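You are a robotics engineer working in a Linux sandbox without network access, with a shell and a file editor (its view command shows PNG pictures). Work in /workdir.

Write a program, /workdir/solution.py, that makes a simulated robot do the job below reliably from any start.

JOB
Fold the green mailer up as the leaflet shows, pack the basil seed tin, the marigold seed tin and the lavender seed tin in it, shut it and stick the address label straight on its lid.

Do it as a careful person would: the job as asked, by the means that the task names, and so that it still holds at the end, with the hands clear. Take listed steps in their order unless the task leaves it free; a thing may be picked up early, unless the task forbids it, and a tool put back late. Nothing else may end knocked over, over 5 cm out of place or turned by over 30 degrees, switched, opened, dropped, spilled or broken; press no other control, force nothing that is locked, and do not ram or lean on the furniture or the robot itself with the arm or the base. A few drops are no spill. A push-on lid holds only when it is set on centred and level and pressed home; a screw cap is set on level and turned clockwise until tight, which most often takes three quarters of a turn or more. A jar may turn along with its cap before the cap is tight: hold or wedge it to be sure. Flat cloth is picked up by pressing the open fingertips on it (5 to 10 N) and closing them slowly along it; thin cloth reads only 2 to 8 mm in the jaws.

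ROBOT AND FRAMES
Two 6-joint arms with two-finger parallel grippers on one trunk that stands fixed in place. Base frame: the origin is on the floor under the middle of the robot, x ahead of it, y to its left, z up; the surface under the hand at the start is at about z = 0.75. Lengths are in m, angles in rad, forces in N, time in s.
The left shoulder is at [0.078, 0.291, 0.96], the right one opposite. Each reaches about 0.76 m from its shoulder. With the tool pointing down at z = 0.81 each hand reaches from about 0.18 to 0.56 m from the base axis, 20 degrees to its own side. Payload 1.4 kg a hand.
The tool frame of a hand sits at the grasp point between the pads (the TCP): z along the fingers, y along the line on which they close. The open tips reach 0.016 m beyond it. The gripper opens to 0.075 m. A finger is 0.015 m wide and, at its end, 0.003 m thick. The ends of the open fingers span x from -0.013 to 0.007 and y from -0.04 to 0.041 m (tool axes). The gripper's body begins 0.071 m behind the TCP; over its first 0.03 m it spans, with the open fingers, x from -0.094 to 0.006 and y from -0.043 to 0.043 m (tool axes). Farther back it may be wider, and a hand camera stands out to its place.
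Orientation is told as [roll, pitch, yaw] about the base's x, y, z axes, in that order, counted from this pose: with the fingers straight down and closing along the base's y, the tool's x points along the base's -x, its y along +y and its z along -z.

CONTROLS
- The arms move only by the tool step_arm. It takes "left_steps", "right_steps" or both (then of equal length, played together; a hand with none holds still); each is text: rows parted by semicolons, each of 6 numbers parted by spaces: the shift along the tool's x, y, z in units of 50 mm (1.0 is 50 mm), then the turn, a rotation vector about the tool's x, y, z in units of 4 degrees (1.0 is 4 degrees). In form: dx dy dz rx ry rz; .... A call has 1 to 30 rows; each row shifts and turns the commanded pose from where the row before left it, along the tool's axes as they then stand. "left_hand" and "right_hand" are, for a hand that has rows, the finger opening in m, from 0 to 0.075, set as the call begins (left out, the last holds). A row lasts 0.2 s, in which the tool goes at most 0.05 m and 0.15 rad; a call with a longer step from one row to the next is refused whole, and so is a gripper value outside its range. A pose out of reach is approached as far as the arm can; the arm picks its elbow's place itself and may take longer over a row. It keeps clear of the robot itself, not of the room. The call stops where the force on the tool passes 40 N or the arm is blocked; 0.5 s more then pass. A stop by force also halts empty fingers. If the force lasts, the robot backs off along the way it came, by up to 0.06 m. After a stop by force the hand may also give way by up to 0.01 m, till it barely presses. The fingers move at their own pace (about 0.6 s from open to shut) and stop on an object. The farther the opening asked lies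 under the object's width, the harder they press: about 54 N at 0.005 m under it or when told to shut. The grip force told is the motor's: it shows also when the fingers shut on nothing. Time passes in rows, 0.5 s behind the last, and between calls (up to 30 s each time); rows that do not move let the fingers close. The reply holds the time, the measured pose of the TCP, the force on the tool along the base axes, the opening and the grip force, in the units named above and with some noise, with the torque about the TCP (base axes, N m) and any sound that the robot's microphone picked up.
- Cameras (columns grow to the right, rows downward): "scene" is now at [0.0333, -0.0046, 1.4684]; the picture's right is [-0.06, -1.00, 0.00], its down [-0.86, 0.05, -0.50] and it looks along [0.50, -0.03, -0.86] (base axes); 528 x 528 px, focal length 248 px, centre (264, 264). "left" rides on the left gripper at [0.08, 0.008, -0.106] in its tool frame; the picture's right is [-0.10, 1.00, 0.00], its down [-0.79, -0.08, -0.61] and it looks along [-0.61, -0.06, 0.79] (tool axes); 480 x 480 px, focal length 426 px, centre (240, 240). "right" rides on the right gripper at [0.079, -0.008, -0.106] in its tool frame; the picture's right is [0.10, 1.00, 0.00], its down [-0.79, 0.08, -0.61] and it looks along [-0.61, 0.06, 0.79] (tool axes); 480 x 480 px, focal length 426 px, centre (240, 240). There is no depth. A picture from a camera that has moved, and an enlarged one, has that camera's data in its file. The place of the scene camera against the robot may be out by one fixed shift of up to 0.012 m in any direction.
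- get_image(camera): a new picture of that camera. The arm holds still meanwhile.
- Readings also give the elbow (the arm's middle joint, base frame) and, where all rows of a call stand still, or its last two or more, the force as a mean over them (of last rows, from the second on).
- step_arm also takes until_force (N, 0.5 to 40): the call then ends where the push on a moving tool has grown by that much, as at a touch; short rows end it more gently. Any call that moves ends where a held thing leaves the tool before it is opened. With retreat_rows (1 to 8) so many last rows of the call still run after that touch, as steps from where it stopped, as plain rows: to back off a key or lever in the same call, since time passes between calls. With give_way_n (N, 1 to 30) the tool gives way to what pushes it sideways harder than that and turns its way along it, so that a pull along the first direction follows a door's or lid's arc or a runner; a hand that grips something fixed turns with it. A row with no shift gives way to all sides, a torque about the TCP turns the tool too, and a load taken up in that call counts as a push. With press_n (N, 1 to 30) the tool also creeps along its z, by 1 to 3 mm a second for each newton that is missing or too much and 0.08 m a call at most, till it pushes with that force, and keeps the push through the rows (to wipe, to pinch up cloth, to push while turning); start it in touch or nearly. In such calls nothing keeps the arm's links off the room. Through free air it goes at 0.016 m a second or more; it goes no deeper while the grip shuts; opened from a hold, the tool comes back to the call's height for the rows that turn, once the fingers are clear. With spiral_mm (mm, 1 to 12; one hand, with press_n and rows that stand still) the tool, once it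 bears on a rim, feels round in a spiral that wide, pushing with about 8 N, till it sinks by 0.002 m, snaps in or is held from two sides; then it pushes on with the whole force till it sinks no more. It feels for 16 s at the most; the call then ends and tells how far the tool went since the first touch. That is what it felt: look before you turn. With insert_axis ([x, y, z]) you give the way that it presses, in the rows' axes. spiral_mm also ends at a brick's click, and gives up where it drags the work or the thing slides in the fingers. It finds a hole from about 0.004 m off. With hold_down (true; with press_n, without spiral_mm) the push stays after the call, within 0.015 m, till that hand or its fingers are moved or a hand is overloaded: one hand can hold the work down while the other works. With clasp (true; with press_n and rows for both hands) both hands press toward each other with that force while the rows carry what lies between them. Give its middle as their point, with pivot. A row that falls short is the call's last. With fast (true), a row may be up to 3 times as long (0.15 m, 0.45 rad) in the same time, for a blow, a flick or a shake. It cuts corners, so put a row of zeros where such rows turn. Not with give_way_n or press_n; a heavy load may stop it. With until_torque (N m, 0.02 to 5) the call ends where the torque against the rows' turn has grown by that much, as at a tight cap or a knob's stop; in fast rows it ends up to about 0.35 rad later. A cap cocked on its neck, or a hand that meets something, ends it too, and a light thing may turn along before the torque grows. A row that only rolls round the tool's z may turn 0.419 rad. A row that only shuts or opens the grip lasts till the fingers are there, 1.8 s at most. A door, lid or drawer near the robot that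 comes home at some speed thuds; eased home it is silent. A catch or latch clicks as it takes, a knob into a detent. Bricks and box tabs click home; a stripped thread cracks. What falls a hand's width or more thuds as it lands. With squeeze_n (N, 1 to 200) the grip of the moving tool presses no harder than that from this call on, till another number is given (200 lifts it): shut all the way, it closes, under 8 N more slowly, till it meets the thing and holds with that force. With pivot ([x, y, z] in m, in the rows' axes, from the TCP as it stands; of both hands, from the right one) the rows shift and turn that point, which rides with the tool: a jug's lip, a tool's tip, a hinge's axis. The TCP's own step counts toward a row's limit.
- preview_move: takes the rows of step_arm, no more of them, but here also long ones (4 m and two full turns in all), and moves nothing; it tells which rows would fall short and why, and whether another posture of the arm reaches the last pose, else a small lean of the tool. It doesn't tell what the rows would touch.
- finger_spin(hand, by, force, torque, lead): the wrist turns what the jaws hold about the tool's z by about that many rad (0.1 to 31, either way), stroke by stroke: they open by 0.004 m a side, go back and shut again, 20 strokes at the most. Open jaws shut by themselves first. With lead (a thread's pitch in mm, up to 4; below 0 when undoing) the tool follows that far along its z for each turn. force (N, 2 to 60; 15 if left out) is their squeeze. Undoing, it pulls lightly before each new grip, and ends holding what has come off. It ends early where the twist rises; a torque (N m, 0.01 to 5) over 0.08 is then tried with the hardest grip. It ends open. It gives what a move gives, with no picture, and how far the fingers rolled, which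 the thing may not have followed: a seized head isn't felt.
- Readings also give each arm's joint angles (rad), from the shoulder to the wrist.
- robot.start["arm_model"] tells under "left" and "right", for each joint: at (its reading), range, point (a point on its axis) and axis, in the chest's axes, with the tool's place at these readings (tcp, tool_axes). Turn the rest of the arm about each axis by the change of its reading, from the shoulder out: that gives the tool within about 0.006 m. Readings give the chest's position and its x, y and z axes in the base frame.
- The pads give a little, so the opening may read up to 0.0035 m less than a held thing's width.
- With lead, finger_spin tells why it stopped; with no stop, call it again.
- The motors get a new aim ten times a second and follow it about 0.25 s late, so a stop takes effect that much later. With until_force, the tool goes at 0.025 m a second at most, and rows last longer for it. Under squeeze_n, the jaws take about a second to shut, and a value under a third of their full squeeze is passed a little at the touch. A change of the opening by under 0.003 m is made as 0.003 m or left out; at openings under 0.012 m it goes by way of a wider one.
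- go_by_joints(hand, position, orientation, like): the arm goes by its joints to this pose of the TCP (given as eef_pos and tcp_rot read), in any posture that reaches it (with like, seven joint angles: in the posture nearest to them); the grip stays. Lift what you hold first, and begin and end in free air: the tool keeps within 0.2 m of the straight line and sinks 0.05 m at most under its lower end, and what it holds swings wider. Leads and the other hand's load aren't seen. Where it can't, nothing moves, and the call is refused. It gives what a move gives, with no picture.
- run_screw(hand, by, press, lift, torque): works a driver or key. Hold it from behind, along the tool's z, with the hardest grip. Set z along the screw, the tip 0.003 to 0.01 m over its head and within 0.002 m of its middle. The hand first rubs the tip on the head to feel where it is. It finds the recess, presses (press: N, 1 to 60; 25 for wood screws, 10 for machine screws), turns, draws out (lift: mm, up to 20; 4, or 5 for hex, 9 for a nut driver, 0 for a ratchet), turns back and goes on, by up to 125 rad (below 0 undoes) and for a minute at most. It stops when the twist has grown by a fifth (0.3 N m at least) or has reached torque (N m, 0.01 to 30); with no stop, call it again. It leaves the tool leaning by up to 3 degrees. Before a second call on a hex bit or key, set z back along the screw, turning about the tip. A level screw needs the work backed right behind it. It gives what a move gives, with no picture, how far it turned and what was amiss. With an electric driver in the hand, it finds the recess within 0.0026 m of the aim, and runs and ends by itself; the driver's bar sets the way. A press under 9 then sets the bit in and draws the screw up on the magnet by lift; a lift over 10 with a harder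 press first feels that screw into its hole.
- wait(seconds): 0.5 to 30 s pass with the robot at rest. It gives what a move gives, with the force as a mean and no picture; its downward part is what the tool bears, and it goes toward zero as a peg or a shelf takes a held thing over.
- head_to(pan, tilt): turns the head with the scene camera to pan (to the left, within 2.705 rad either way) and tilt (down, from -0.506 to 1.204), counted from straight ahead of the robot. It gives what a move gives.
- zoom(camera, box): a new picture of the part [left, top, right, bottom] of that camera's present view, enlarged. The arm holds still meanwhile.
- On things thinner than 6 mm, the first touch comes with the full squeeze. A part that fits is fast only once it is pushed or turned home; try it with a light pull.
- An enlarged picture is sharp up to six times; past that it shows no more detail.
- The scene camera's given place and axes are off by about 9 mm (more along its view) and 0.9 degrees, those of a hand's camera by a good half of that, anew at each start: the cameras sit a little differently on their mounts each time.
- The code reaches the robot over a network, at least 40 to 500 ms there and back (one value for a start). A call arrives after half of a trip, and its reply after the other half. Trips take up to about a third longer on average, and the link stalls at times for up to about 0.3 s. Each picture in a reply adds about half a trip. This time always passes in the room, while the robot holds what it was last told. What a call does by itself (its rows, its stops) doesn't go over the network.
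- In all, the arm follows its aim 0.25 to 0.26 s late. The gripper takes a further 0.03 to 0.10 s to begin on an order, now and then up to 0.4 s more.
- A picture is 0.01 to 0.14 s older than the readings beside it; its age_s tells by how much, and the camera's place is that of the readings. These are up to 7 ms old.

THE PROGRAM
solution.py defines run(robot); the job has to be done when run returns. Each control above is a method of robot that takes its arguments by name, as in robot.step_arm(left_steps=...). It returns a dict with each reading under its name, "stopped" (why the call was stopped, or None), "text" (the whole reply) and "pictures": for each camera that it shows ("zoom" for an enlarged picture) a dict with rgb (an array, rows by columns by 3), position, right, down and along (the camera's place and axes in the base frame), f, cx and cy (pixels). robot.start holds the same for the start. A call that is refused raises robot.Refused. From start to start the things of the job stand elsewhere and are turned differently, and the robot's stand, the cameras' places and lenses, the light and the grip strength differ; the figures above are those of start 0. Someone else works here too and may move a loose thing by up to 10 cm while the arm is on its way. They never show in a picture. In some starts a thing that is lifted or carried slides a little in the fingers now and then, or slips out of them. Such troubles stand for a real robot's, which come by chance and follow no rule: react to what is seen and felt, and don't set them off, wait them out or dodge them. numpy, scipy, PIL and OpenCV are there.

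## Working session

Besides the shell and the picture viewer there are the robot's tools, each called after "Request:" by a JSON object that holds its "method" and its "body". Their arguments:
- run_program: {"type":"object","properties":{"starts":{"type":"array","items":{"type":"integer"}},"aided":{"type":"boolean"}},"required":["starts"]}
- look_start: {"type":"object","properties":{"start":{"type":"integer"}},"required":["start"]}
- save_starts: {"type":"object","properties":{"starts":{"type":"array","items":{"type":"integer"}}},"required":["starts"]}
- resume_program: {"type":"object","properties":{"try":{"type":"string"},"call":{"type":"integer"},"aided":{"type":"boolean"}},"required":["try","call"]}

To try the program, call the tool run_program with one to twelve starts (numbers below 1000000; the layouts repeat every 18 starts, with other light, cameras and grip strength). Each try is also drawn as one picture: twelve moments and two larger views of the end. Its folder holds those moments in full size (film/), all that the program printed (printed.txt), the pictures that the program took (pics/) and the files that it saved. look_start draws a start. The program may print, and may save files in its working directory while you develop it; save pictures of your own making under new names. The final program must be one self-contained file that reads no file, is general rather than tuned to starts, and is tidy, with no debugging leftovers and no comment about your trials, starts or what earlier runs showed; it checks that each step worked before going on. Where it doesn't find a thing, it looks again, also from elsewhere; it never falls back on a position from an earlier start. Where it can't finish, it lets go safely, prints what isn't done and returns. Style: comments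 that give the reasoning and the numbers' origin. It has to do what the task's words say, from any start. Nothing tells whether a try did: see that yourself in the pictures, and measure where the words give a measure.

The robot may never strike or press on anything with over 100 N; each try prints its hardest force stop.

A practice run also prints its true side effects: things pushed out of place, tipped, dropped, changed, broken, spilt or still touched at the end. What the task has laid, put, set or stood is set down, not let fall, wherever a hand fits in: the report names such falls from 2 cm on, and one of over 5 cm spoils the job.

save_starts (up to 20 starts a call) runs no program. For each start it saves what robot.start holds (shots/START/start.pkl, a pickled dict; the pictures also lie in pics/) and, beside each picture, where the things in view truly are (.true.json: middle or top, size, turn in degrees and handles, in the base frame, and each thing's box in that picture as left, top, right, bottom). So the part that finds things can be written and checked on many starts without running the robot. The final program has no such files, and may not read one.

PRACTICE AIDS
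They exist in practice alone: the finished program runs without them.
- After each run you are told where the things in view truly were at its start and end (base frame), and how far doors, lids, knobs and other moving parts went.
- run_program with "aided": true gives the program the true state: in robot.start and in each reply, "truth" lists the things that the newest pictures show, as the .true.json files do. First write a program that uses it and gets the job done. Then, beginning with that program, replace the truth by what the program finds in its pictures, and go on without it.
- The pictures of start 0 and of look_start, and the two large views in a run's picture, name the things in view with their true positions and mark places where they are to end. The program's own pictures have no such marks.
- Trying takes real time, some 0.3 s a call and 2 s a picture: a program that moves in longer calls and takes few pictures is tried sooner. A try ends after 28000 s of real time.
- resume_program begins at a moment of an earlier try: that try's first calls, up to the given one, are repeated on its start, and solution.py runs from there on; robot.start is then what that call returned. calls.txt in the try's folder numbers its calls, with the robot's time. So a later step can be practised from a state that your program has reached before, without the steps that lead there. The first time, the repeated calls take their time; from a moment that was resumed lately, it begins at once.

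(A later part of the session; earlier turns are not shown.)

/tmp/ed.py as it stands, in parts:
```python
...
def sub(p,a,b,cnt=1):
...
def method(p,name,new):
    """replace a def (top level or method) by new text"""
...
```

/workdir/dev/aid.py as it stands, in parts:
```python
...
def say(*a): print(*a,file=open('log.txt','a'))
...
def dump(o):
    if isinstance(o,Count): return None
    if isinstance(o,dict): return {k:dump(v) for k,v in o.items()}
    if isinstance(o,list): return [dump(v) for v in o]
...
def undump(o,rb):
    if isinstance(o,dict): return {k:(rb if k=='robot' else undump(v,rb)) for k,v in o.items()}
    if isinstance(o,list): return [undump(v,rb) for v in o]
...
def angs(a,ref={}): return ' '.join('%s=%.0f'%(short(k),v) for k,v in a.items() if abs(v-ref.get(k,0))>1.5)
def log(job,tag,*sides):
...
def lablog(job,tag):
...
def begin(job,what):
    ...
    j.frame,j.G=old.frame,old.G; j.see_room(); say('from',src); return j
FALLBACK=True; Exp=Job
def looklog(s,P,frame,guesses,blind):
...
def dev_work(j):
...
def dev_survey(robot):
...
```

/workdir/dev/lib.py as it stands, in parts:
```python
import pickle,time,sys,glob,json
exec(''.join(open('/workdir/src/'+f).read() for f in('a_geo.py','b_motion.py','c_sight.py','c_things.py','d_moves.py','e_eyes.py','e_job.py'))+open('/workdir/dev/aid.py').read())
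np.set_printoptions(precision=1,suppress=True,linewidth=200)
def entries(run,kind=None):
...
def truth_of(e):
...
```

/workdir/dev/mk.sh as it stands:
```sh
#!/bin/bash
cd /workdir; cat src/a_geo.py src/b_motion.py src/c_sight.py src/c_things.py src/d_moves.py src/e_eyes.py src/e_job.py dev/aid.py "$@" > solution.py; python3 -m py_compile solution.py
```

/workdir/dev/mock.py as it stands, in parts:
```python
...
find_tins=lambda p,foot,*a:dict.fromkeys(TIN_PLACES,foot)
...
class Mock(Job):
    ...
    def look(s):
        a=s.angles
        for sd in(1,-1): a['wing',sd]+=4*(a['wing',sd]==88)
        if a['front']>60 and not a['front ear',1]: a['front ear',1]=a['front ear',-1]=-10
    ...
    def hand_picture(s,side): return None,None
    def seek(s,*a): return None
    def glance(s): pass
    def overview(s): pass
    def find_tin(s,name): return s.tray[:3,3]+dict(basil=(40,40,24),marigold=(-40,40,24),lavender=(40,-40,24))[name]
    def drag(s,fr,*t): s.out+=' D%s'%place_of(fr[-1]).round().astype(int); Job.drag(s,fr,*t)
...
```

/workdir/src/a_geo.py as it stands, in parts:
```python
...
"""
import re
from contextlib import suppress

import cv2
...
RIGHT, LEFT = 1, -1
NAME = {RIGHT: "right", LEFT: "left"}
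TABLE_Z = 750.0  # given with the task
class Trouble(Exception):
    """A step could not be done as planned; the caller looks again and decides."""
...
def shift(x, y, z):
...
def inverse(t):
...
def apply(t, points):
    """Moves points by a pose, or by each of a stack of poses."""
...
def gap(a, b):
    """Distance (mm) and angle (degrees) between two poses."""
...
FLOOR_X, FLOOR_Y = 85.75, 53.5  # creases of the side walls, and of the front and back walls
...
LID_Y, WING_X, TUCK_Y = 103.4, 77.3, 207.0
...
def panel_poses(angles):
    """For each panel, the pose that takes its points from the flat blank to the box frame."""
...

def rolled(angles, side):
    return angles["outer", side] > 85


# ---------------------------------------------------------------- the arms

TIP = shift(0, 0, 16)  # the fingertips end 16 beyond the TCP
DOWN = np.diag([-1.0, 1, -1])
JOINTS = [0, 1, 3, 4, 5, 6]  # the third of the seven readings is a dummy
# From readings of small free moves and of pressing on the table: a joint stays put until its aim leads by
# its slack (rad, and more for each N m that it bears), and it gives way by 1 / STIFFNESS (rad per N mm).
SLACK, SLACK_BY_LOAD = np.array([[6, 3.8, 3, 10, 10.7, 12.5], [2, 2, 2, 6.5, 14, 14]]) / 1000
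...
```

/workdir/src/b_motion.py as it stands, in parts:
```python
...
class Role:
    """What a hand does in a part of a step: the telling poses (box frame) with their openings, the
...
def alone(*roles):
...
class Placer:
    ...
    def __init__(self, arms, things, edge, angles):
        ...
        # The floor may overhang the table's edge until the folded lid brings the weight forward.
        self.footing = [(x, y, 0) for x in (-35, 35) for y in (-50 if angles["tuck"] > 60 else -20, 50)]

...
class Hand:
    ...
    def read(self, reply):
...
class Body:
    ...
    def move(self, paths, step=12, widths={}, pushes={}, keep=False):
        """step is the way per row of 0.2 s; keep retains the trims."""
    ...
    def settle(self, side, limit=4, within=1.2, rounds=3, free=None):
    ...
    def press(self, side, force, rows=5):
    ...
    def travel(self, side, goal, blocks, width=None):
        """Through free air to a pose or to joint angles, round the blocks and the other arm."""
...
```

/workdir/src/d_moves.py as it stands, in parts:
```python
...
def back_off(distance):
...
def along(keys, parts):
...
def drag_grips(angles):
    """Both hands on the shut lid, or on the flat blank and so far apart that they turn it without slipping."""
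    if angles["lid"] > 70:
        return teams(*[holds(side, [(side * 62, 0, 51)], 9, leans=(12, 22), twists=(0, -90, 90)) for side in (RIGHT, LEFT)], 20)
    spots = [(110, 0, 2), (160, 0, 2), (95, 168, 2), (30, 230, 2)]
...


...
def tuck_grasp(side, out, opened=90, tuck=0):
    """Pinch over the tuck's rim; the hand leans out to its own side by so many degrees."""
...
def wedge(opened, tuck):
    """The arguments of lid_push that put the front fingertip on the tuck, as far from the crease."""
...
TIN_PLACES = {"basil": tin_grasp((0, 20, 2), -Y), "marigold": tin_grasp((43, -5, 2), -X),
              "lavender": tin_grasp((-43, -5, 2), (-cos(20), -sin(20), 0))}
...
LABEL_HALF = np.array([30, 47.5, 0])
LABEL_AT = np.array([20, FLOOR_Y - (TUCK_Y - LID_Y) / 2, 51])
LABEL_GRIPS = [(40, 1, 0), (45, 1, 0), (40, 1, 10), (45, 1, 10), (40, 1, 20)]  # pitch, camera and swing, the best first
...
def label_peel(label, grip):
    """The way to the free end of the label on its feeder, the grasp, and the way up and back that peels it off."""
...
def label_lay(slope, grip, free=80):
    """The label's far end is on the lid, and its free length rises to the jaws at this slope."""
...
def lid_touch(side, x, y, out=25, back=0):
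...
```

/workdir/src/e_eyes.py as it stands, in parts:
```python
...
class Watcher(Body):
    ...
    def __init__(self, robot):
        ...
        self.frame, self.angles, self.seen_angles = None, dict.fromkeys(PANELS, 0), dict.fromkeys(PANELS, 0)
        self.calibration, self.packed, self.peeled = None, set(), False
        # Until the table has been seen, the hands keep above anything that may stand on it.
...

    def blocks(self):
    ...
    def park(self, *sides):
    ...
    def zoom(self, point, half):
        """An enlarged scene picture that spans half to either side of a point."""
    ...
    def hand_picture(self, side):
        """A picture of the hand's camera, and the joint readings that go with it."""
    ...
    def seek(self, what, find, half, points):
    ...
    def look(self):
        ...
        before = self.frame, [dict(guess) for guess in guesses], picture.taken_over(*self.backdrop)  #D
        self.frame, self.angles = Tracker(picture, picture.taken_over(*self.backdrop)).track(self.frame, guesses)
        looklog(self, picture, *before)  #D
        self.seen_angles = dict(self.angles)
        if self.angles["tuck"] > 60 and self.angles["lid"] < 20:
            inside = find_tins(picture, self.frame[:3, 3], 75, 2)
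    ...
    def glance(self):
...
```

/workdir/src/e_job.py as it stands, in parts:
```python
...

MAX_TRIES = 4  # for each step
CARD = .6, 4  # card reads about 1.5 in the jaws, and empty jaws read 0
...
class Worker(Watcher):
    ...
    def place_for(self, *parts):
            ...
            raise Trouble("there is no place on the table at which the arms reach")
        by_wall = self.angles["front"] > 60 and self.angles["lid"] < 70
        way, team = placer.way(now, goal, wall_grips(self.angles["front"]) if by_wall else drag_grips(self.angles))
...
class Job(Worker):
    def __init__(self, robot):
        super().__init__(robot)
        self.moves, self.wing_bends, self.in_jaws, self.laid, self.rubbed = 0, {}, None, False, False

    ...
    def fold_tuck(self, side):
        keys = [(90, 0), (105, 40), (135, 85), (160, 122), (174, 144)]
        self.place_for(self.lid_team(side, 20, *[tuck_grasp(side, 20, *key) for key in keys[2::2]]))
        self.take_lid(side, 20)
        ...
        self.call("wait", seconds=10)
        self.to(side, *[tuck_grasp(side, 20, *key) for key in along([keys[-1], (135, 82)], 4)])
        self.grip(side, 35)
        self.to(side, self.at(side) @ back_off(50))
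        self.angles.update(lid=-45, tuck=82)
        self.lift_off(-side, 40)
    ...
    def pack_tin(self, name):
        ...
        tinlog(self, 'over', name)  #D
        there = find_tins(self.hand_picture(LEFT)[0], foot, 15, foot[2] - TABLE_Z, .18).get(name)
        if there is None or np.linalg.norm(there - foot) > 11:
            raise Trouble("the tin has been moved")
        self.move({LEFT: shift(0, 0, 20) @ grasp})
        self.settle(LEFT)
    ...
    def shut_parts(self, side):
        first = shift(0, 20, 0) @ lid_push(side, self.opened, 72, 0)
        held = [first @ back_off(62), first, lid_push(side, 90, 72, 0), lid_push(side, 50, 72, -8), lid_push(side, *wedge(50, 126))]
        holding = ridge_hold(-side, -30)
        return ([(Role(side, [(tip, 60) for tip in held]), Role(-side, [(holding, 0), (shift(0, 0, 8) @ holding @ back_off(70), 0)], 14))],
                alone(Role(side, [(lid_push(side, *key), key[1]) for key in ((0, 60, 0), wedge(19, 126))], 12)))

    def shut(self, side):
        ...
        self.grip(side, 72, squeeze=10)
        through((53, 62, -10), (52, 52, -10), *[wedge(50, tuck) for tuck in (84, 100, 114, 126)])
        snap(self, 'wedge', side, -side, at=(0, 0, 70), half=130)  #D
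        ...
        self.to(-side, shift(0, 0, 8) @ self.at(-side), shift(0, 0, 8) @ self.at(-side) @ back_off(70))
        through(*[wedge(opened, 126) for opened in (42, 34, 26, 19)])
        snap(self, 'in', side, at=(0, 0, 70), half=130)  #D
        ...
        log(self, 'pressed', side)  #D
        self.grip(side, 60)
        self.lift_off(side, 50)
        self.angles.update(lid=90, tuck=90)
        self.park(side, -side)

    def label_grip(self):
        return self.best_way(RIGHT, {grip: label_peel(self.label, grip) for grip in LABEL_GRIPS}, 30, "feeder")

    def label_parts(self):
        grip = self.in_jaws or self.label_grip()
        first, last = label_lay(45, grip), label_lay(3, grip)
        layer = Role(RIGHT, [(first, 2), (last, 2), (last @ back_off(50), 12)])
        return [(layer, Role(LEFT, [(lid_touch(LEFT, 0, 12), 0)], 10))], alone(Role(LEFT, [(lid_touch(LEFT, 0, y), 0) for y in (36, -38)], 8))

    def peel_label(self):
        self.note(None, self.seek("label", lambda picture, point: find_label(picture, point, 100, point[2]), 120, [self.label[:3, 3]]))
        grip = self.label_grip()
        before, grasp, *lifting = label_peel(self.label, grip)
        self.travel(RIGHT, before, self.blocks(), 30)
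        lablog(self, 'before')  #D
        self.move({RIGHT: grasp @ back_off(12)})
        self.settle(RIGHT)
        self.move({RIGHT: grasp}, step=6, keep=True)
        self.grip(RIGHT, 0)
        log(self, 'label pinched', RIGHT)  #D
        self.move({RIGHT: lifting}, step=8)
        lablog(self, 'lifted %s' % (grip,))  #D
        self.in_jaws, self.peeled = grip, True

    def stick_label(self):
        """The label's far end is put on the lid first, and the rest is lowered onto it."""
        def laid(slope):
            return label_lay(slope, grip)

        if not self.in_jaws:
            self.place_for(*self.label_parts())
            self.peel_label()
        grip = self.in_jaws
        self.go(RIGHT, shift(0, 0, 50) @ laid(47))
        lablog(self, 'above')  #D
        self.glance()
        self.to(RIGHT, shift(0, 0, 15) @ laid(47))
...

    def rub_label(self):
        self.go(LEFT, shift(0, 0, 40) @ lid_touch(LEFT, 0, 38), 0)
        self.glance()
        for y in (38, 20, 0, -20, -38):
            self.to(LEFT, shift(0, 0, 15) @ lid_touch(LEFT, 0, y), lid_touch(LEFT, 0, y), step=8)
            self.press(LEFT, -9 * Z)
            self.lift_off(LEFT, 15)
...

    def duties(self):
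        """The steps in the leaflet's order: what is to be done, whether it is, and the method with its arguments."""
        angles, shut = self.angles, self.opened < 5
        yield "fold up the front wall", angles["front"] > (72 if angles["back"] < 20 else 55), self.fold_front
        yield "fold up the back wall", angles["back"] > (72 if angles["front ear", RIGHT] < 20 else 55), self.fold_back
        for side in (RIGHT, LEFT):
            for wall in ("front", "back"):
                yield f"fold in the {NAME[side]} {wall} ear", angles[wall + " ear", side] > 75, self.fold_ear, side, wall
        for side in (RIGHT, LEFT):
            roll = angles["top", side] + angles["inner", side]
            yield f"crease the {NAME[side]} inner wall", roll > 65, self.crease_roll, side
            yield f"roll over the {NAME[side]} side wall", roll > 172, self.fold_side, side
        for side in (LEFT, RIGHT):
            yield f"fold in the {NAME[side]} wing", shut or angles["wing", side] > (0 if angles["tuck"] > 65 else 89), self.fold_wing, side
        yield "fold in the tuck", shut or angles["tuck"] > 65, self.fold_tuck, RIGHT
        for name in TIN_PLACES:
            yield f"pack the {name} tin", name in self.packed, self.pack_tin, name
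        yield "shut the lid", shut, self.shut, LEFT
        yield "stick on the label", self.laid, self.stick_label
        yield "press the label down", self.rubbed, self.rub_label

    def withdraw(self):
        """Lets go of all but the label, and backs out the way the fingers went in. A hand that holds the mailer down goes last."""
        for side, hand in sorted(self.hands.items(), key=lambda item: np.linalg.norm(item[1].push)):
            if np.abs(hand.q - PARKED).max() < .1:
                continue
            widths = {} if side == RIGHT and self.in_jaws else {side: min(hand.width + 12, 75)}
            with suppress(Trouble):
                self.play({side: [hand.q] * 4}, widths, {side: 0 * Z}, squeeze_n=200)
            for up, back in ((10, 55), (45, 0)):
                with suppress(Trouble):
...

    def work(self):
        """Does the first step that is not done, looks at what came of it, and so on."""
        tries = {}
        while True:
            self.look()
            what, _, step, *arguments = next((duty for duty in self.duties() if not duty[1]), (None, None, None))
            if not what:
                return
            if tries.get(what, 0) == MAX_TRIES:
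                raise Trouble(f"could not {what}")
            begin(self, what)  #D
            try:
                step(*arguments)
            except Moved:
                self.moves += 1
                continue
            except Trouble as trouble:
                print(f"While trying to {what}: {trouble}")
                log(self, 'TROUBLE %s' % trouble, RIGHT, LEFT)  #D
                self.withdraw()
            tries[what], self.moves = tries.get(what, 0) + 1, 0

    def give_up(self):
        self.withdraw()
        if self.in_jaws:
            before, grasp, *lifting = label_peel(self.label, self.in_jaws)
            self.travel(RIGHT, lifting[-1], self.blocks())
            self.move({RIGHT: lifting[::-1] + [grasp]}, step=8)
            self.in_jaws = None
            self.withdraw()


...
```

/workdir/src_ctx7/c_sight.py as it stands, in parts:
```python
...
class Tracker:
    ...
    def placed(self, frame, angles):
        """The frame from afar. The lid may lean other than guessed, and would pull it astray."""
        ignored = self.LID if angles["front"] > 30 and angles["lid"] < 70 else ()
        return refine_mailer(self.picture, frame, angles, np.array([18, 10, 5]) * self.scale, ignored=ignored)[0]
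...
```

View /workdir/view/a.png

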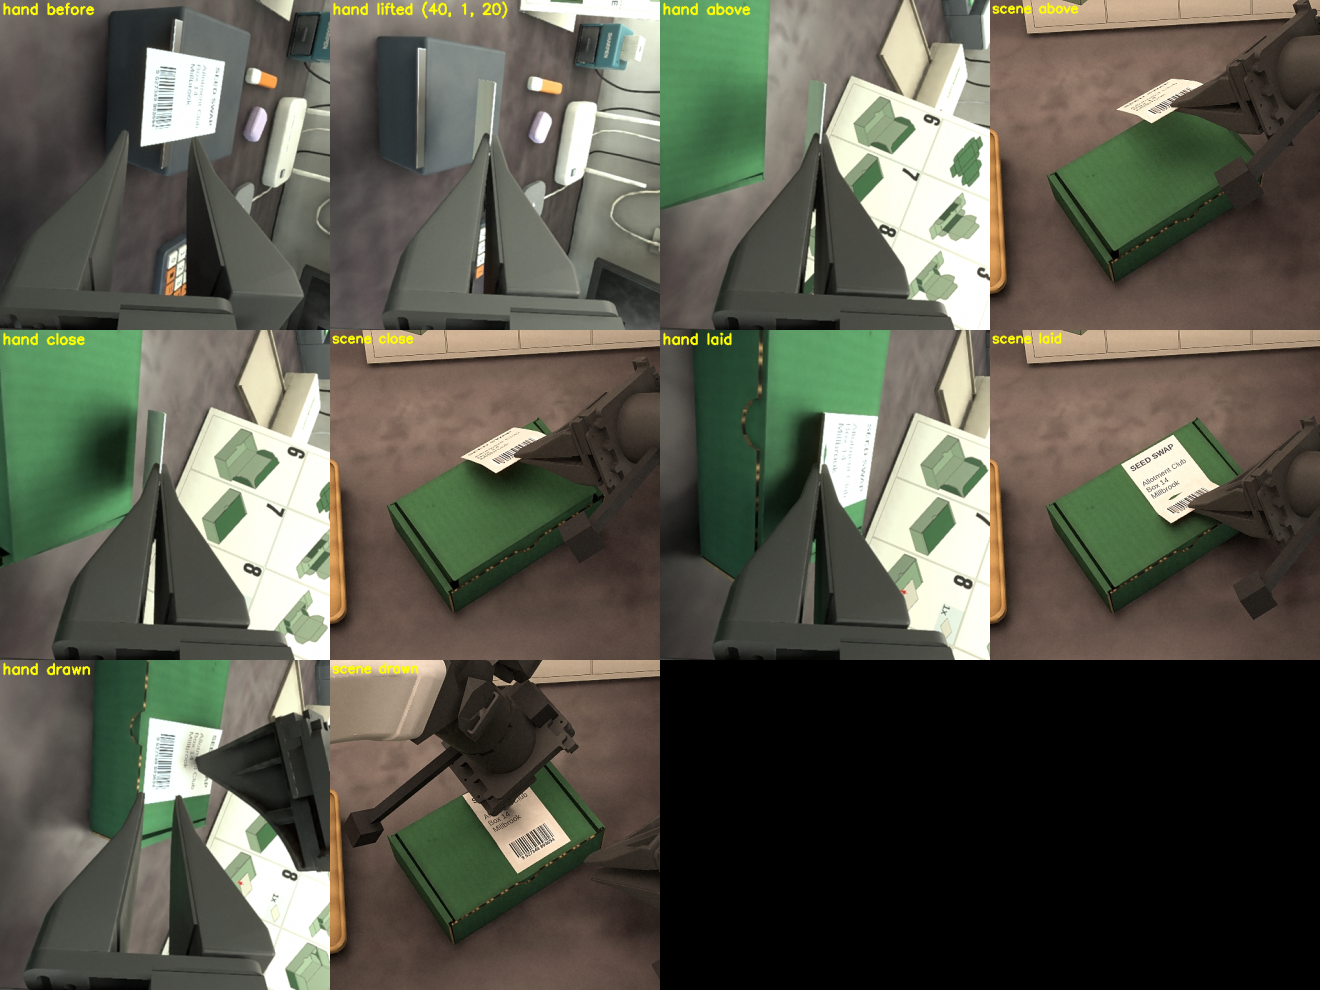

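```bash
cd /workdir && cat > /tmp/e2.py <<'EOF'
exec(open('/workdir/dev/ed.py').read())
s=open('/workdir/src/c_sight.py').read()
s+='''

def nearly_shut(picture, frame, angles):
    """The state of a mailer whose lid is all but shut. The lid's outline then tells little, but its lit top ends
    at the shaded tuck: the first step in the light is sought along the way that their crease takes as the lid shuts."""
    def state(opened):
        return {**angles, "back": 90, "lid": 90 - opened, "tuck": 90 + .8 * opened, ("wing", RIGHT): 90, ("wing", LEFT): 90}

    openings, crease = np.arange(36, -9, -1.0), [(x, TUCK_Y + 1.5, 0) for x in range(-68, 69, 2)]
    for _ in range(2):
        points = np.vstack([apply(frame @ panel_poses(state(opened))["lid"], crease) for opened in openings])
        light = np.log(sample(picture.level, picture.project(points)) + 10).reshape(len(openings), -1)
        steps = np.abs(np.median(light[3:] - light[:-3], axis=1))
        first = np.argmax(steps > min(.12, .8 * steps.max()))
        opened = max(0, openings[first + np.argmax(steps[first:first + 4])] - 1.5)
        if globals().get('VERBOSE'): print('      steps', np.int32(steps * 100), opened)  #D
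        frame, _ = refine_mailer(picture, frame, state(opened), np.array([4, 2.5]) * picture.scale(frame[:3, 3]), ignored=Tracker.LID)
    return frame, state(opened)
'''
open('/workdir/src/c_sight.py','w').write(s)
EOF
python3 /tmp/e2.py; cat > dev/t2.py <<'EOF'
exec(open('/workdir/dev/lib.py').read())
VERBOSE=1
for run in sys.argv[1:]:
  for e in entries(run,'look'):
    F,a=truth_of(e); F=e['G']@F
    if 180-a['lid']-a['back']>33: continue
    P=Picture(e['data'],e['scene']); f,b=nearly_shut(P,*e['est'])
    print('%.1f'%(180-a['lid']-a['back']),'tracker %.0f'%(180-e['est'][1]['lid']-e['est'][1]['back']),'seen',90-b['lid'],apply(inverse(F),f[:3,3]),apply(inverse(F),e['est'][0][:3,3]))
    l=find_label(P,apply(f,LABEL_AT),90,TABLE_Z+51); print('   label',None if l is None else (apply(inverse(f),l[:3,3]),(inverse(f)@l)[:3,0]))
for e in entries('082_start27','labelhand')[:2]:
    P=Picture(e['data'],e['cam']); t=apply(e['G'],np.array(e['truth']['address label']['centre'])*1000) if e['tag']=='before' else t
    l=find_label(P,t,65,825); print(e['tag'],t,None if l is None else (l[:3,3]-t,l[:3,0]))
EOF
python3 dev/t2.py 082_start27
```

```text
      steps [ 0  0  0  0  0  0  0  0  0  0  0  0  0  0  0  0  0  0  0  0  0  0  0  0  0  0  0  0  0  2  4  5  7  7  6  8 15 33 42 41  9 18] 0
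      steps [ 0  0  0  0  0  0  0  0  0  0  0  0  0  0  0  0  0  0  0  0  0  0  0  0  0  0  0  0  0  1  3  4  6  6  6  7  8 22 30 43 35  8] 0
-2.2 tracker 16 seen 0 [1.6 0.6 0. ] [1.4 0.2 0. ]
   label None
      steps [ 0  0  0  0  0  0  0  0  0  0  0  0  0  0  0  0  0  0  0  0  0  1  3  4  5  4  9 45 55 46  8  1  5 10 15 17 14 11  8  9 11  8] 6.5
      steps [ 0  0  0  0  0  0  0  0  0  0  0  0  0  0  0  0  0  0  0  0  0  0  2  4  5  4  7 39 56 49 14  2  3  9 14 17 16 12  9  9  4 17] 6.5
8.3 tracker 15 seen 6.5 [1.5 0.5 0. ] [1.4 0.4 0. ]
   label None
      steps [ 0  0  0  0  0  0  0  0  0  0  0  0  0  0  0  0  0  0  0  0  0  1  2  3  5  5  4 27 55 53 27  1  2  9 13 15 15 11 10  9 19 14] 6.5
      steps [ 0  0  0  0  0  0  0  0  0  0  0  0  0  0  0  0  0  0  0  0  0  0  2  3  5  5  4 18 52 54 37  1  0  7 12 15 15 11  9 10  7 16] 5.5
7.9 tracker 3 seen 5.5 [1.6 1.4 0. ] [1.6 1.2 0. ]
   label None
      steps [ 0  0  0  0  0  1  1  1  1  0  0  0  0  1  0  0  0  0  0  0  0  0  0  0  0  0  0  1  2  4  6  5  6  7  7  8 14 28 39 43 13 13] 0
      steps [ 0  0  0  0  0  0  1  0  1  0  0  0  0  1  0  0  0  0  0  0  0  1  1  0  0  0  0  1  2  3  5  6  5  6  7  7  9 17 31 43 36 10] 0
-2.1 tracker 15 seen 0 [1.7 0.3 0. ] [ 1.5 -0.1  0. ]
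   label (array([22.4,  1.9, 51. ]), array([0., 1., 0.]))
      steps [ 0  0  0  1  1  1  0  0  0  0  0  0  0  0  0  0  1  1  0  0  0  1  3  3  4  4  4  4  4 22 53 54 35  4  5 11 13 13 10 11  7 15] 3.5
      steps [ 0  0  0  0  1  1  0  0  0  0  0  0  0  0  0  0  1  1  0  0  0  1  2  3  4  5  4  4  4 17 51 55 39  7  4 10 12 15  9 11  3 15] 3.5
5.9 tracker 16 seen 3.5 [1.9 0.8 0. ] [1.8 0.7 0. ]
   label (array([24.6,  5.5, 51. ]), array([-0.,  1.,  0.]))
before [ 375.2 -423.8  825. ] (array([-3.8,  0.5,  0. ]), array([1., 0., 0.]))
lifted (40, 1, 20) [ 375.2 -423.8  825. ] None
```

```bash
cd /workdir && cat > /tmp/e3.py <<'EOF'
exec(open('/workdir/dev/ed.py').read())
sub('c_sight.py','''        opened = max(0, openings[first + np.argmax(steps[first:first + 4])] - 1.5)
''','''        opened = max(0, openings[first + np.argmax(steps[first:first + 4])] + 1)  # so that a lid pressed home reads 0
''')
sub('a_geo.py','import re\n','import re\nfrom collections import Counter\n')
sub('a_geo.py','''def rolled(angles, side):
    return angles["outer", side] > 85
''','''def rolled(angles, side):
    return angles["outer", side] > 85


def tuck_folded(angles):
    return angles["tuck"] > 52


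def lid_down(angles):
    return angles["lid"] > 60
''')
sub('b_motion.py','(-50 if angles["tuck"] > 60 else -20, 50)','(-50 if tuck_folded(angles) else -20, 50)')
sub('c_sight.py','if angles["front"] > 30 and angles["lid"] < 70 else ()','if angles["front"] > 30 and not lid_down(angles) else ()')
sub('d_moves.py','    if angles["lid"] > 70:\n','    if lid_down(angles):\n')
sub('e_job.py','self.angles["front"] > 60 and self.angles["lid"] < 70','self.angles["front"] > 60 and not lid_down(self.angles)')
sub('d_moves.py','LABEL_AT = np.array([20, FLOOR_Y - (TUCK_Y - LID_Y) / 2, 51])','LABEL_AT = np.array([20, .5, 51])')
sub('e_eyes.py','''        self.frame, self.angles = Tracker(picture, picture.taken_over(*self.backdrop)).track(self.frame, guesses)
''','''        tracker = Tracker(picture, picture.taken_over(*self.backdrop))
        self.frame, self.angles = tracker.track(self.frame, guesses)
        if lid_down(self.angles):
            state = nearly_shut(picture, self.frame, self.angles)
            say('nearly shut', state[1]["lid"], 'fault %.0f' % tracker.fault(*state), 'tracker', angs(self.angles))  #D
            if tracker.fault(*state) < 600:  # a tuck that has stayed outside makes it about 1800
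                self.frame, self.angles = state
            self.on_lid = find_label(picture, apply(self.frame, LABEL_AT), 90, TABLE_Z + LABEL_AT[2])
''')
sub('e_eyes.py','if self.angles["tuck"] > 60 and self.angles["lid"] < 20:','if tuck_folded(self.angles) and self.angles["lid"] < 20:')
sub('e_eyes.py','self.calibration, self.packed, self.peeled = None, set(), False','self.calibration, self.packed, self.peeled, self.on_lid, self.sighted = None, set(), False, None, {}')
s=open('/workdir/src/e_eyes.py').read()
s+='''
    def confirm(self, what, point, seen):
        """The same for a thing that the scene camera had at point; seen holds what the hand's camera has found there.
        That camera may be dazzled, so a thing that is still at the same point on the next try is taken without it."""
        unmoved = np.linalg.norm(self.sighted.get(what, 0) - point) < 4
        self.sighted[what] = point
        say('confirm', what, [(other - point).round() for other in seen])  #D
        if not unmoved and not any(np.linalg.norm(other - point) < 11 for other in seen):
            raise Trouble(f"the {what} is not seen where it was")
'''
open('/workdir/src/e_eyes.py','w').write(s)
sub('e_job.py','''        there = find_tins(self.hand_picture(LEFT)[0], foot, 15, foot[2] - TABLE_Z, .18).get(name)
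        if there is None or np.linalg.norm(there - foot) > 11:
            raise Trouble("the tin has been moved")
''','''        self.confirm(name + " tin", foot, find_tins(self.hand_picture(LEFT)[0], foot, 15, foot[2] - TABLE_Z, .18).values())
''')
sub('e_job.py','MAX_TRIES = 4  # for each step','MAX_TRIES = 6  # for each step')
sub('e_job.py','''        self.moves, self.wing_bends, self.in_jaws, self.laid, self.rubbed = 0, {}, None, False, False''',
'''        self.tries, self.moves, self.wing_bends = Counter(), 0, {}
        self.in_jaws, self.laid, self.rubbed = None, False, False  # of the label; in_jaws is the grip on it''')
sub('e_job.py','''        keys = [(90, 0), (105, 40), (135, 85), (160, 122), (174, 144)]
        self.place_for(self.lid_team(side, 20, *[tuck_grasp(side, 20, *key) for key in keys[2::2]]))''',
'''        """Bent no more than this, the tuck rests near 72 and so will press on the front wall and keep the lid shut."""
        keys = [(90, 0), (105, 40), (135, 85), (160, 123)]
        self.place_for(self.lid_team(side, 20, *[tuck_grasp(side, 20, *key) for key in keys[2:]]))''')
sub('e_job.py','along([keys[-1], (135, 82)], 4)','along([keys[-1], (131, 72)], 4)')
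sub('e_job.py','self.angles.update(lid=-45, tuck=82)','self.angles.update(lid=-41, tuck=72)')
sub('e_job.py','wedge(50, 126)','wedge(50, 120)')
sub('e_job.py','wedge(19, 126)','wedge(19, 120)')
sub('e_job.py','(84, 100, 114, 126)','(80, 96, 110, 120)')
sub('e_job.py','wedge(opened, 126)','wedge(opened, 120)')
sub('e_job.py','''        self.grip(side, 60)
        self.lift_off(side, 50)
        self.angles.update(lid=90, tuck=90)
        self.park(side, -side)
''','''        self.grip(side, 60)
        self.stroke_off(side)
        self.park(side, -side)

    def stroke_off(self, side):
        """The tuck holds by friction alone. A finger that drags backward as it leaves lets the lid spring up, so it goes forward."""
        self.to(side, shift(0, -6, 1) @ self.at(side), step=1.3, pushes={side: 0 * Z})
        self.to(side, shift(0, -8, 50) @ self.at(side), step=8)
        self.angles.update(lid=90, tuck=90)

    def dab_part(self):
        return alone(Role(LEFT, [(lid_touch(LEFT, 0, y), 0) for y in (40, -40)], 9))

    def press_lid(self, ys=(-40,)):
        """Presses on points of the label's middle line. Rubbing would drag the mailer along."""
        self.place_for(self.dab_part())
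        self.go(LEFT, shift(0, 0, 60) @ lid_touch(LEFT, 0, ys[0]), 0)
        self.glance()
        for y in ys:
            self.to(LEFT, shift(0, 0, 15) @ lid_touch(LEFT, 0, y), lid_touch(LEFT, 0, y), step=8)
            self.press(LEFT, -9 * Z)
            log(self, 'dab', LEFT)  #D
            if y != ys[-1]:
                self.lift_off(LEFT, 15)
        self.stroke_off(LEFT)
        self.park(LEFT)
''')
sub('e_job.py','''10))], alone(Role(LEFT, [(lid_touch(LEFT, 0, y), 0) for y in (36, -38)], 8))''','''10))], self.dab_part()''')
method('e_job.py','peel_label','''
    def peel_label(self):
        def find(picture, point):
            return find_label(picture, point, 100, point[2])

        self.note(None, self.seek("label", find, 120, [self.label[:3, 3]]))
        grip, middle = self.label_grip(), self.label[:3, 3]
        before, grasp, *lifting = label_peel(self.label, grip)
        self.travel(RIGHT, before, self.blocks(), 30)
        lablog(self, 'before')  #D
        seen = find_label(self.hand_picture(RIGHT)[0], middle, 65, middle[2])
        self.confirm("label", middle, [seen[:3, 3]] if seen is not None and gap(seen, self.label)[1] < 6 else [])
        self.move({RIGHT: grasp @ back_off(12)})
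        self.settle(RIGHT)
        self.move({RIGHT: grasp}, step=6, keep=True)
        self.grip(RIGHT, 0)
        log(self, 'label pinched', RIGHT)  #D
        self.in_jaws = grip
        self.move({RIGHT: lifting}, step=8)
        lablog(self, 'lifted %s' % (grip,))  #D
        # The label is too thin to show in the jaws' reading.
        self.go(RIGHT, shift(0, 0, 50) @ label_lay(47, grip))
        if find(self.zoom(middle, 120), middle) is not None:
            self.in_jaws = None
            raise Trouble("the label has stayed on its feeder")
        self.peeled = True
''')
sub('e_job.py','''        if not self.in_jaws:
            self.place_for(*self.label_parts())
            self.peel_label()
        grip = self.in_jaws
        self.go(RIGHT, shift(0, 0, 50) @ laid(47))
''','''        if self.in_jaws:
            self.go(RIGHT, shift(0, 0, 50) @ label_lay(47, self.in_jaws))
        else:
            self.place_for(*self.label_parts())
            self.peel_label()
        grip = self.in_jaws
''')
method('e_job.py','rub_label','''
    def rub_label(self):
        self.press_lid(range(40, -41, -16))
        self.rubbed = True
        lablog(self, 'done')  #D
''')
method('e_job.py','duties','''
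    def duties(self):
        """The steps in the leaflet's order: what is to be done, whether it is, and the method with its arguments.
        Angles are seen to within a few degrees, so the finest limits ease with each try."""
        angles, tries = self.angles, self.tries
        for wall, step, newest in (("front", self.fold_front, angles["back"] < 20), ("back", self.fold_back, angles["front ear", RIGHT] < 20)):
            sides = [side for side in (RIGHT, LEFT) if angles[wall + " ear", side] > 60]
            if sides:
                yield f"stand up the {wall} wall", angles[wall] > 64, self.raise_wall, sides[-1], wall
            else:
                yield f"fold up the {wall} wall", angles[wall] > (72 if newest else 55), step
        for side in (RIGHT, LEFT):
            for wall in ("front", "back"):
                what = f"fold in the {NAME[side]} {wall} ear"
                yield what, angles[wall + " ear", side] > 77 - 2 * tries[what], self.fold_ear, side, wall
        for side in (RIGHT, LEFT):
            roll = angles["top", side] + angles["inner", side]
            yield f"crease the {NAME[side]} inner wall", roll > 65, self.crease_roll, side
            yield f"roll over the {NAME[side]} side wall", roll > 172, self.fold_side, side
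        for side in (LEFT, RIGHT):
            what = f"fold in the {NAME[side]} wing"
            yield what, tuck_folded(angles) or angles["wing", side] > 91 - 2 * tries[what], self.fold_wing, side
        yield "fold in the tuck", tuck_folded(angles), self.fold_tuck, RIGHT
        for name in TIN_PLACES:
            yield f"pack the {name} tin", name in self.packed, self.pack_tin, name
        yield "shut the lid", self.opened < 25 and angles["tuck"] > 90 - 10 * tries["shut the lid"], self.shut, LEFT
        yield "press the lid home", self.opened < 4 + 2 * tries["press the lid home"], self.press_lid
        yield "stick on the label", self.laid, self.stick_label
        yield "press the label flat on the lid", self.rubbed and self.on_lid is not None, self.rub_label
''')
method('e_job.py','work','''
    def work(self):
        """Does the first step that is not done, looks at what came of it, and so on."""
        while True:
            self.look()
            what, _, step, *arguments = next((duty for duty in self.duties() if not duty[1]), (None, None, None))
            if not what:
                return
            if self.tries[what] == MAX_TRIES:
                raise Trouble(f"could not {what}")
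            begin(self, what)  #D
            try:
                step(*arguments)
            except Moved:
                self.moves += 1
                continue
            except Trouble as trouble:
                print(f"While trying to {what}: {trouble}")
                log(self, 'TROUBLE %s' % trouble, RIGHT, LEFT)  #D
                self.withdraw()
            self.tries[what] += 1
            self.moves = 0
''')
EOF
python3 /tmp/e3.py && sed -i "s/    if isinstance(o,dict): return {k:dump(v) for k,v in o.items()}/    if isinstance(o,Counter): return o\n&/; s/    if isinstance(o,dict): return {k:(rb if k=='robot'/    if isinstance(o,Counter): return o\n&/; s/^FALLBACK=True/FALLBACK=False/" dev/aid.py && cat > dev/z1.py <<'EOF'
def run(robot):
    dev_work(dev_survey(robot))
EOF
python3 - <<'EOF'
s=open('/workdir/dev/mock.py').read()
s=s.replace("    def seek(s,*a): return None\n","    def seek(s,*a): return None\n    def zoom(s,*a): return None\n    def confirm(s,*a): pass\n").replace("REST=","find_label=lambda *a:None\nREST=").replace("        a=s.angles\n","        a=s.angles; s.on_lid=1\n")
open('/workdir/dev/mock.py','w').write(s)
EOF
export OMP_NUM_THREADS=1; (python3 dev/mock.py 0 9 > /tmp/m1.txt 2>&1 &) ; python3 dev/mock.py 17 4 2>&1; sleep 20; cat /tmp/m1.txt
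```

```text
17 1388s cpu 40s  frwa C[475 -140 -102] bawa bawa C[484 -144 -10] rifrea rifrea C[415 -114 -10] ribaea ribaea C[400 -128 -8] lefrea lefrea C[400 -160 -2] lebaea lebaea C[428 -162 -2] crriinwa crriinwa rorisiwa C[405 -108 -6] crleinwa crleinwa rolesiwa[3 arms] C[414 -66 -6] lewi lewi C[423 -18 0] riwi riwi C[405 -92 -32] tu tu C[433 -44 -32] pabati pabati pamati palati C[438 -16 24] shli shli stla prlaflli
4 1382s cpu 57s  D[362 -246 32] frwa frwa C[404 -72 -72] bawa bawa C[456 -160 -10] rifrea rifrea[1 r-feeder] ribaea C[344 -278 -10] lefrea lefrea C[330 -262 -6] lebaea lebaea C[404 -194 -6] crriinwa crriinwa rorisiwa C[348 -172 -28] crleinwa crleinwa rolesiwa C[335 -160 -18] lewi lewi C[358 -120 -8] riwi riwi tu pabati pamati palati C[419 -60 26] shli shli stla prlaflli
0 1334s cpu 43s  frwa C[460 62 -76] bawa bawa C[502 42 -38] rifrea rifrea ribaea C[423 -128 -30] lefrea lefrea C[372 -114 -10] lebaea lebaea C[413 -44 -10] crriinwa crriinwa rorisiwa crleinwa rolesiwa C[414 -44 -6] lewi lewi C[400 -38 -6] riwi riwi C[358 -38 -8] tu tu pabati pamati palati C[446 58 24] shli shli stla prlaflli
9 1421s cpu 60s  D[335 -108 46] frwa frwa C[346 3 -77] bawa C[364 46 -98] bawa bawa C[410 -60 -2] rifrea[7 r-tray] rifrea[-1 r-feeder] C[382 -76 -6] ribaea ribaea C[316 -204 -20] lefrea lefrea C[349 -156 8] lebaea lebaea C[349 -98 8] crriinwa crriinwa rorisiwa C[358 -102 -22] crleinwa crleinwa rolesiwa C[322 -114 -10] lewi lewi riwi tu C[340 -114 -10] pabati pabati pamati palati C[378 14 26] shli shli stla prlaflli
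```

```bash
cd /workdir && dev/mk.sh dev/z1.py
```

```text
(no output)
```

Request:
{"method": "run_program", "body": {"starts": [109,111,116,121], "aided": true}}

```text
start 109: the program ran to its end; ended at 2420 s after 1210 calls; force stops 0; side effects: none; picture: runs/084_start109/film.png
truly, at the start (base frame, m): green mailer middle [0.396, -0.032, 0.751], turned -62.0 degrees; basil seed tin middle [0.401, 0.333, 0.782], turned -85.0 degrees; green mailer inside top [0.399, -0.03, 0.752], turned -62.0 degrees; marigold seed tin middle [0.408, 0.257, 0.782], turned -85.0 degrees; lavender seed tin middle [0.476, 0.339, 0.782], turned -85.0 degrees; address label middle [0.474, -0.37, 0.825], turned -90.0 degrees; seed tin tray middle [0.442, 0.298, 0.765], turned -85.0 degrees; tomato seed tin middle [0.483, 0.264, 0.782], turned -85.0 degrees; green mailer left inner wall middle [0.317, 0.114, 0.751], turned to 0.0 degrees (shut 90.0, open 0.0); green mailer left wall top middle [0.33, 0.09, 0.751], turned to 0.0 degrees (shut 90.0, open 0.0); green mailer left back ear middle [0.413, 0.099, 0.751], turned to 0.0 degrees (shut 90.0, open 0.0); green mailer left outer wall middle [0.343, 0.066, 0.751], turned to -0.0 degrees (shut 90.0, open 0.0); green mailer left lid wing middle [0.489, 0.128, 0.751], turned to 0.0 degrees (shut 90.0, open 0.0); green mailer left front ear middle [0.277, 0.026, 0.751], turned to -0.0 degrees (shut 90.0, open 0.0); label feeder middle [0.51, -0.37, 0.787], turned -90.0 degrees; green mailer back wall middle [0.465, 0.006, 0.751], turned to -0.0 degrees (shut 90.0, open 0.0)
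truly, at the end (base frame, m): green mailer middle [0.431, 0.021, 0.751], turned -69.0 degrees; basil seed tin middle [0.448, 0.03, 0.76], turned -69.0 degrees; green mailer inside top [0.435, 0.022, 0.752], turned -69.0 degrees; marigold seed tin middle [0.44, -0.022, 0.76], turned -148.0 degrees; lavender seed tin middle [0.409, 0.061, 0.76], turned -139.0 degrees; address label middle [0.437, 0.006, 0.8], turned -68.0 degrees; seed tin tray middle [0.442, 0.298, 0.765], turned -85.0 degrees; label feeder middle [0.51, -0.37, 0.787], turned -90.0 degrees; tomato seed tin middle [0.483, 0.264, 0.782], turned -85.0 degrees; calculator zero key middle [0.566, -0.594, 0.766], slid to -0.0 (shut 0.0, open 0.002); green mailer left wall top middle [0.4, 0.099, 0.801], turned to 95.3 degrees (shut 90.0, open 0.0); grey mouse middle [0.4, -0.8, 0.769], turned 145.0 degrees; calculator point key middle [0.566, -0.618, 0.766], slid to -0.0 (shut 0.0, open 0.002); green mailer left outer wall middle [0.399, 0.101, 0.776], turned to 89.5 degrees (shut 90.0, open 0.0)
truly, parts that move: green mailer left inner wall turns from 90 (shut) to 0 (open) degrees: 0 at the start, -0.1 to 152.5 on the way, 84.4 at the end; green mailer left wall top turns from 90 (shut) to 0 (open) degrees: 0 at the start, -1.5 to 96.1 on the way, 95.3 at the end; green mailer left back ear turns from 90 (shut) to 0 (open) degrees: 0 at the start, -0.6 to 156.2 on the way, 89.5 at the end; green mailer left outer wall turns from 90 (shut) to 0 (open) degrees: -0 at the start, -0.1 to 90.6 on the way, 89.5 at the end; green mailer left lid wing turns from 90 (shut) to 0 (open) degrees: 0 at the start, 0 to 152.1 on the way, 90.2 at the end; green mailer left front ear turns from 90 (shut) to 0 (open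) degrees: -0 at the start, -24.6 to 152 on the way, 89.5 at the end; green mailer back wall turns from 90 (shut) to 0 (open) degrees: -0 at the start, -0 to 143.9 on the way, 91.2 at the end; green mailer lid turns from 90 (shut) to 0 (open) degrees: -0 at the start, -73.7 to 91.1 on the way, 91.1 at the end

start 111: the program ran to its end; ended at 2366 s after 1212 calls; force stops 0; side effects: none; picture: runs/084_start111/film.png
truly, at the start (base frame, m): green mailer middle [0.461, -0.066, 0.751], turned -93.0 degrees; basil seed tin middle [0.474, 0.274, 0.782], turned -87.0 degrees; green mailer inside top [0.465, -0.066, 0.752], turned -93.0 degrees; marigold seed tin middle [0.478, 0.199, 0.782], turned -87.0 degrees; lavender seed tin middle [0.55, 0.278, 0.782], turned -87.0 degrees; address label middle [0.525, -0.42, 0.825], turned -90.0 degrees; label feeder middle [0.56, -0.42, 0.787], turned -90.0 degrees; green mailer right inner wall middle [0.453, -0.231, 0.751], turned to 0.0 degrees (shut 90.0, open 0.0); green mailer right front ear middle [0.379, -0.168, 0.751], turned to -0.0 degrees (shut 90.0, open 0.0); green mailer right wall top middle [0.454, -0.204, 0.751], turned to 0.0 degrees (shut 90.0, open 0.0); green mailer right outer wall middle [0.455, -0.176, 0.751], turned to -0.0 degrees (shut 90.0, open 0.0); seed tin tray middle [0.514, 0.238, 0.765], turned -87.0 degrees; green mailer right back ear middle [0.532, -0.176, 0.751], turned to 0.0 degrees (shut 90.0, open 0.0); tomato seed tin middle [0.554, 0.202, 0.782], turned -87.0 degrees
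truly, at the end (base frame, m): green mailer middle [0.441, -0.004, 0.751], turned -68.0 degrees; basil seed tin middle [0.462, 0.006, 0.76], turned -61.0 degrees; marigold seed tin middle [0.45, -0.045, 0.76], turned -143.0 degrees; lavender seed tin middle [0.423, 0.034, 0.76], turned -132.0 degrees; address label middle [0.448, -0.022, 0.8], turned -68.0 degrees; label feeder middle [0.56, -0.42, 0.787], turned -90.0 degrees; seed tin tray middle [0.514, 0.238, 0.765], turned -87.0 degrees
truly, parts that move: green mailer right inner wall turns from 90 (shut) to 0 (open) degrees: 0 at the start, -0.1 to 141.3 on the way, 84.5 at the end; green mailer right front ear turns from 90 (shut) to 0 (open) degrees: -0 at the start, -13.1 to 149.9 on the way, 89.5 at the end; green mailer right wall top turns from 90 (shut) to 0 (open) degrees: 0 at the start, -1.2 to 95.9 on the way, 95.3 at the end; green mailer right outer wall turns from 90 (shut) to 0 (open) degrees: -0 at the start, -0.1 to 90.6 on the way, 89.5 at the end; green mailer right back ear turns from 90 (shut) to 0 (open) degrees: 0 at the start, -17.4 to 150.3 on the way, 89.5 at the end; green mailer front wall turns from 90 (shut) to 0 (open) degrees: 0 at the start, 0 to 144 on the way, 89.4 at the end; green mailer back wall turns from 90 (shut) to 0 (open) degrees: -0 at the start, -0 to 145.4 on the way, 90.9 at the end; green mailer right lid wing turns from 90 (shut) to 0 (open) degrees: 0 at the start, 0 to 162.1 on the way, 96.7 at the end

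start 116: the program ran to its end; ended at 737 s after 370 calls; force stops 0; side effects: none; picture: runs/084_start116/film.png
truly, at the start (base frame, m): green mailer middle [0.47, -0.003, 0.751], turned -73.0 degrees; basil seed tin middle [0.507, 0.368, 0.782], turned -82.0 degrees; green mailer inside top [0.474, -0.002, 0.752], turned -73.0 degrees; marigold seed tin middle [0.517, 0.293, 0.782], turned -82.0 degrees; lavender seed tin middle [0.582, 0.378, 0.782], turned -82.0 degrees; address label middle [0.574, -0.32, 0.825], turned -90.0 degrees; green mailer front wall middle [0.396, -0.026, 0.751], turned to 0.0 degrees (shut 90.0, open 0.0); green mailer right front ear middle [0.429, -0.128, 0.751], turned to -0.0 degrees (shut 90.0, open 0.0); green mailer left front ear middle [0.365, 0.076, 0.751], turned to -0.0 degrees (shut 90.0, open 0.0); green mailer right outer wall middle [0.504, -0.109, 0.751], turned to -0.0 degrees (shut 90.0, open 0.0); green mailer right wall top middle [0.512, -0.135, 0.751], turned to 0.0 degrees (shut 90.0, open 0.0); green mailer right inner wall middle [0.52, -0.161, 0.751], turned to 0.0 degrees (shut 90.0, open 0.0); green mailer left outer wall middle [0.437, 0.103, 0.751], turned to -0.0 degrees (shut 90.0, open 0.0); green mailer left wall top middle [0.429, 0.129, 0.751], turned to 0.0 degrees (shut 90.0, open 0.0); green mailer back wall middle [0.545, 0.02, 0.751], turned to -0.0 degrees (shut 90.0, open 0.0); green mailer right back ear middle [0.576, -0.082, 0.751], turned to 0.0 degrees (shut 90.0, open 0.0)
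truly, at the end (base frame, m): green mailer middle [0.469, 0.006, 0.751], turned -169.0 degrees; basil seed tin middle [0.507, 0.368, 0.782], turned -82.0 degrees; green mailer inside top [0.47, 0.002, 0.752], turned -169.0 degrees; marigold seed tin middle [0.517, 0.293, 0.782], turned -82.0 degrees; lavender seed tin middle [0.582, 0.378, 0.782], turned -82.0 degrees; address label middle [0.574, -0.32, 0.825], turned -90.0 degrees; seed tin tray middle [0.549, 0.336, 0.765], turned -82.0 degrees; green mailer right lid wing middle [0.404, -0.167, 0.751], turned to 0.1 degrees (shut 90.0, open 0.0); grey mouse scroll wheel middle [0.517, -0.726, 0.777], turned to 0.0 degrees (shut 0.0, open 360.0)
truly, parts that move: green mailer front wall turns from 90 (shut) to 0 (open) degrees: 0 at the start, 0 to 144.2 on the way, 77.7 at the end; green mailer right front ear turns from 90 (shut) to 0 (open) degrees: -0 at the start, -13.5 to -0 on the way, -0.7 at the end; green mailer left front ear turns from 90 (shut) to 0 (open) degrees: -0 at the start, -13.5 to -0 on the way, -0.7 at the end; green mailer right outer wall turns from 90 (shut) to 0 (open) degrees: -0 at the start, -0.1 to 0.1 on the way, 0.1 at the end; green mailer right wall top turns from 90 (shut) to 0 (open) degrees: 0 at the start, 0 to 0.2 on the way, 0.1 at the end; green mailer right inner wall turns from 90 (shut) to 0 (open) degrees: 0 at the start, 0 to 0 on the way, -0 at the end; green mailer left outer wall turns from 90 (shut) to 0 (open) degrees: -0 at the start, -0 to 0.5 on the way, 0.3 at the end; green mailer left wall top turns from 90 (shut) to 0 (open) degrees: 0 at the start, 0 to 0.2 on the way, 0.2 at the end
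While trying to fold up the back wall: the right hand did not get where it was sent
While trying to fold up the back wall: the right hand did not get where it was sent
While trying to fold up the back wall: the right hand did not get where it was sent
While trying to fold up the back wall: the right hand did not get where it was sent
While trying to fold up the back wall: the right hand did not get where it was sent
While trying to fold up the back wall: the right hand did not get where it was sent
GAVE UP could not fold up the back wall

start 121: the program ran to its end; ended at 2960 s after 1421 calls; force stops 0; side effects: none; picture: runs/084_start121/film.png
truly, at the start (base frame, m): green mailer middle [0.365, -0.153, 0.751], turned -118.0 degrees; basil seed tin middle [0.359, 0.197, 0.782], turned -91.0 degrees; green mailer inside top [0.369, -0.155, 0.752], turned -118.0 degrees; marigold seed tin middle [0.359, 0.121, 0.782], turned -91.0 degrees; lavender seed tin middle [0.435, 0.196, 0.782], turned -91.0 degrees; address label middle [0.424, -0.52, 0.825], turned -90.0 degrees; green mailer right outer wall middle [0.313, -0.251, 0.751], turned to -0.0 degrees (shut 90.0, open 0.0); green mailer right wall top middle [0.3, -0.275, 0.751], turned to 0.0 degrees (shut 90.0, open 0.0); green mailer right front ear middle [0.247, -0.21, 0.751], turned to -0.0 degrees (shut 90.0, open 0.0); green mailer right back ear middle [0.383, -0.283, 0.751], turned to 0.0 degrees (shut 90.0, open 0.0); green mailer front wall middle [0.297, -0.116, 0.751], turned to 0.0 degrees (shut 90.0, open 0.0); green mailer back wall middle [0.435, -0.19, 0.751], turned to -0.0 degrees (shut 90.0, open 0.0); green mailer left front ear middle [0.348, -0.023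, 0.751], turned to -0.0 degrees (shut 90.0, open 0.0); green mailer right inner wall middle [0.287, -0.298, 0.751], turned to 0.0 degrees (shut 90.0, open 0.0); tomato seed tin middle [0.435, 0.12, 0.782], turned -91.0 degrees; seed tin tray middle [0.397, 0.158, 0.765], turned -91.0 degrees
truly, at the end (base frame, m): green mailer middle [0.415, -0.064, 0.751], turned -48.0 degrees; basil seed tin middle [0.434, -0.049, 0.76], turned -32.0 degrees; green mailer inside top [0.418, -0.062, 0.752], turned -48.0 degrees; marigold seed tin middle [0.442, -0.1, 0.76], turned -107.0 degrees; lavender seed tin middle [0.386, -0.033, 0.76], turned -107.0 degrees; address label middle [0.424, -0.52, 0.825], turned -90.0 degrees; label feeder middle [0.46, -0.52, 0.787], turned -90.0 degrees; seed tin tray middle [0.397, 0.158, 0.765], turned -91.0 degrees; laminating pouch middle [0.575, 0.47, 0.751], turned -92.0 degrees; green mailer tuck flap middle [0.375, -0.101, 0.85], turned to 57.5 degrees (shut 90.0, open 0.0); label roll middle [0.575, 0.3, 0.772], turned 180.0 degrees
truly, parts that move: green mailer right outer wall turns from 90 (shut) to 0 (open) degrees: -0 at the start, -0.1 to 90.6 on the way, 89.5 at the end; green mailer right wall top turns from 90 (shut) to 0 (open) degrees: 0 at the start, -0.9 to 96 on the way, 95.5 at the end; green mailer right front ear turns from 90 (shut) to 0 (open) degrees: -0 at the start, -9.2 to 149.1 on the way, 89.5 at the end; green mailer right back ear turns from 90 (shut) to 0 (open) degrees: 0 at the start, -20.8 to 152.6 on the way, 89.5 at the end; green mailer front wall turns from 90 (shut) to 0 (open) degrees: 0 at the start, 0 to 142.1 on the way, 90.8 at the end; green mailer back wall turns from 90 (shut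) to 0 (open) degrees: -0 at the start, -0 to 146.4 on the way, 91.5 at the end; green mailer left front ear turns from 90 (shut) to 0 (open) degrees: -0 at the start, -9.2 to 149 on the way, 89.5 at the end; green mailer right inner wall turns from 90 (shut) to 0 (open) degrees: 0 at the start, 0 to 147.3 on the way, 84.3 at the end
While trying to fold up the back wall: the jaws did not get hold of the lid
While trying to shut the lid: the mailer has been moved
While trying to shut the lid: no clear way for the right hand
While trying to shut the lid: no clear way for the right hand
While trying to shut the lid: no clear way for the right hand
GAVE UP could not shut the lid
```

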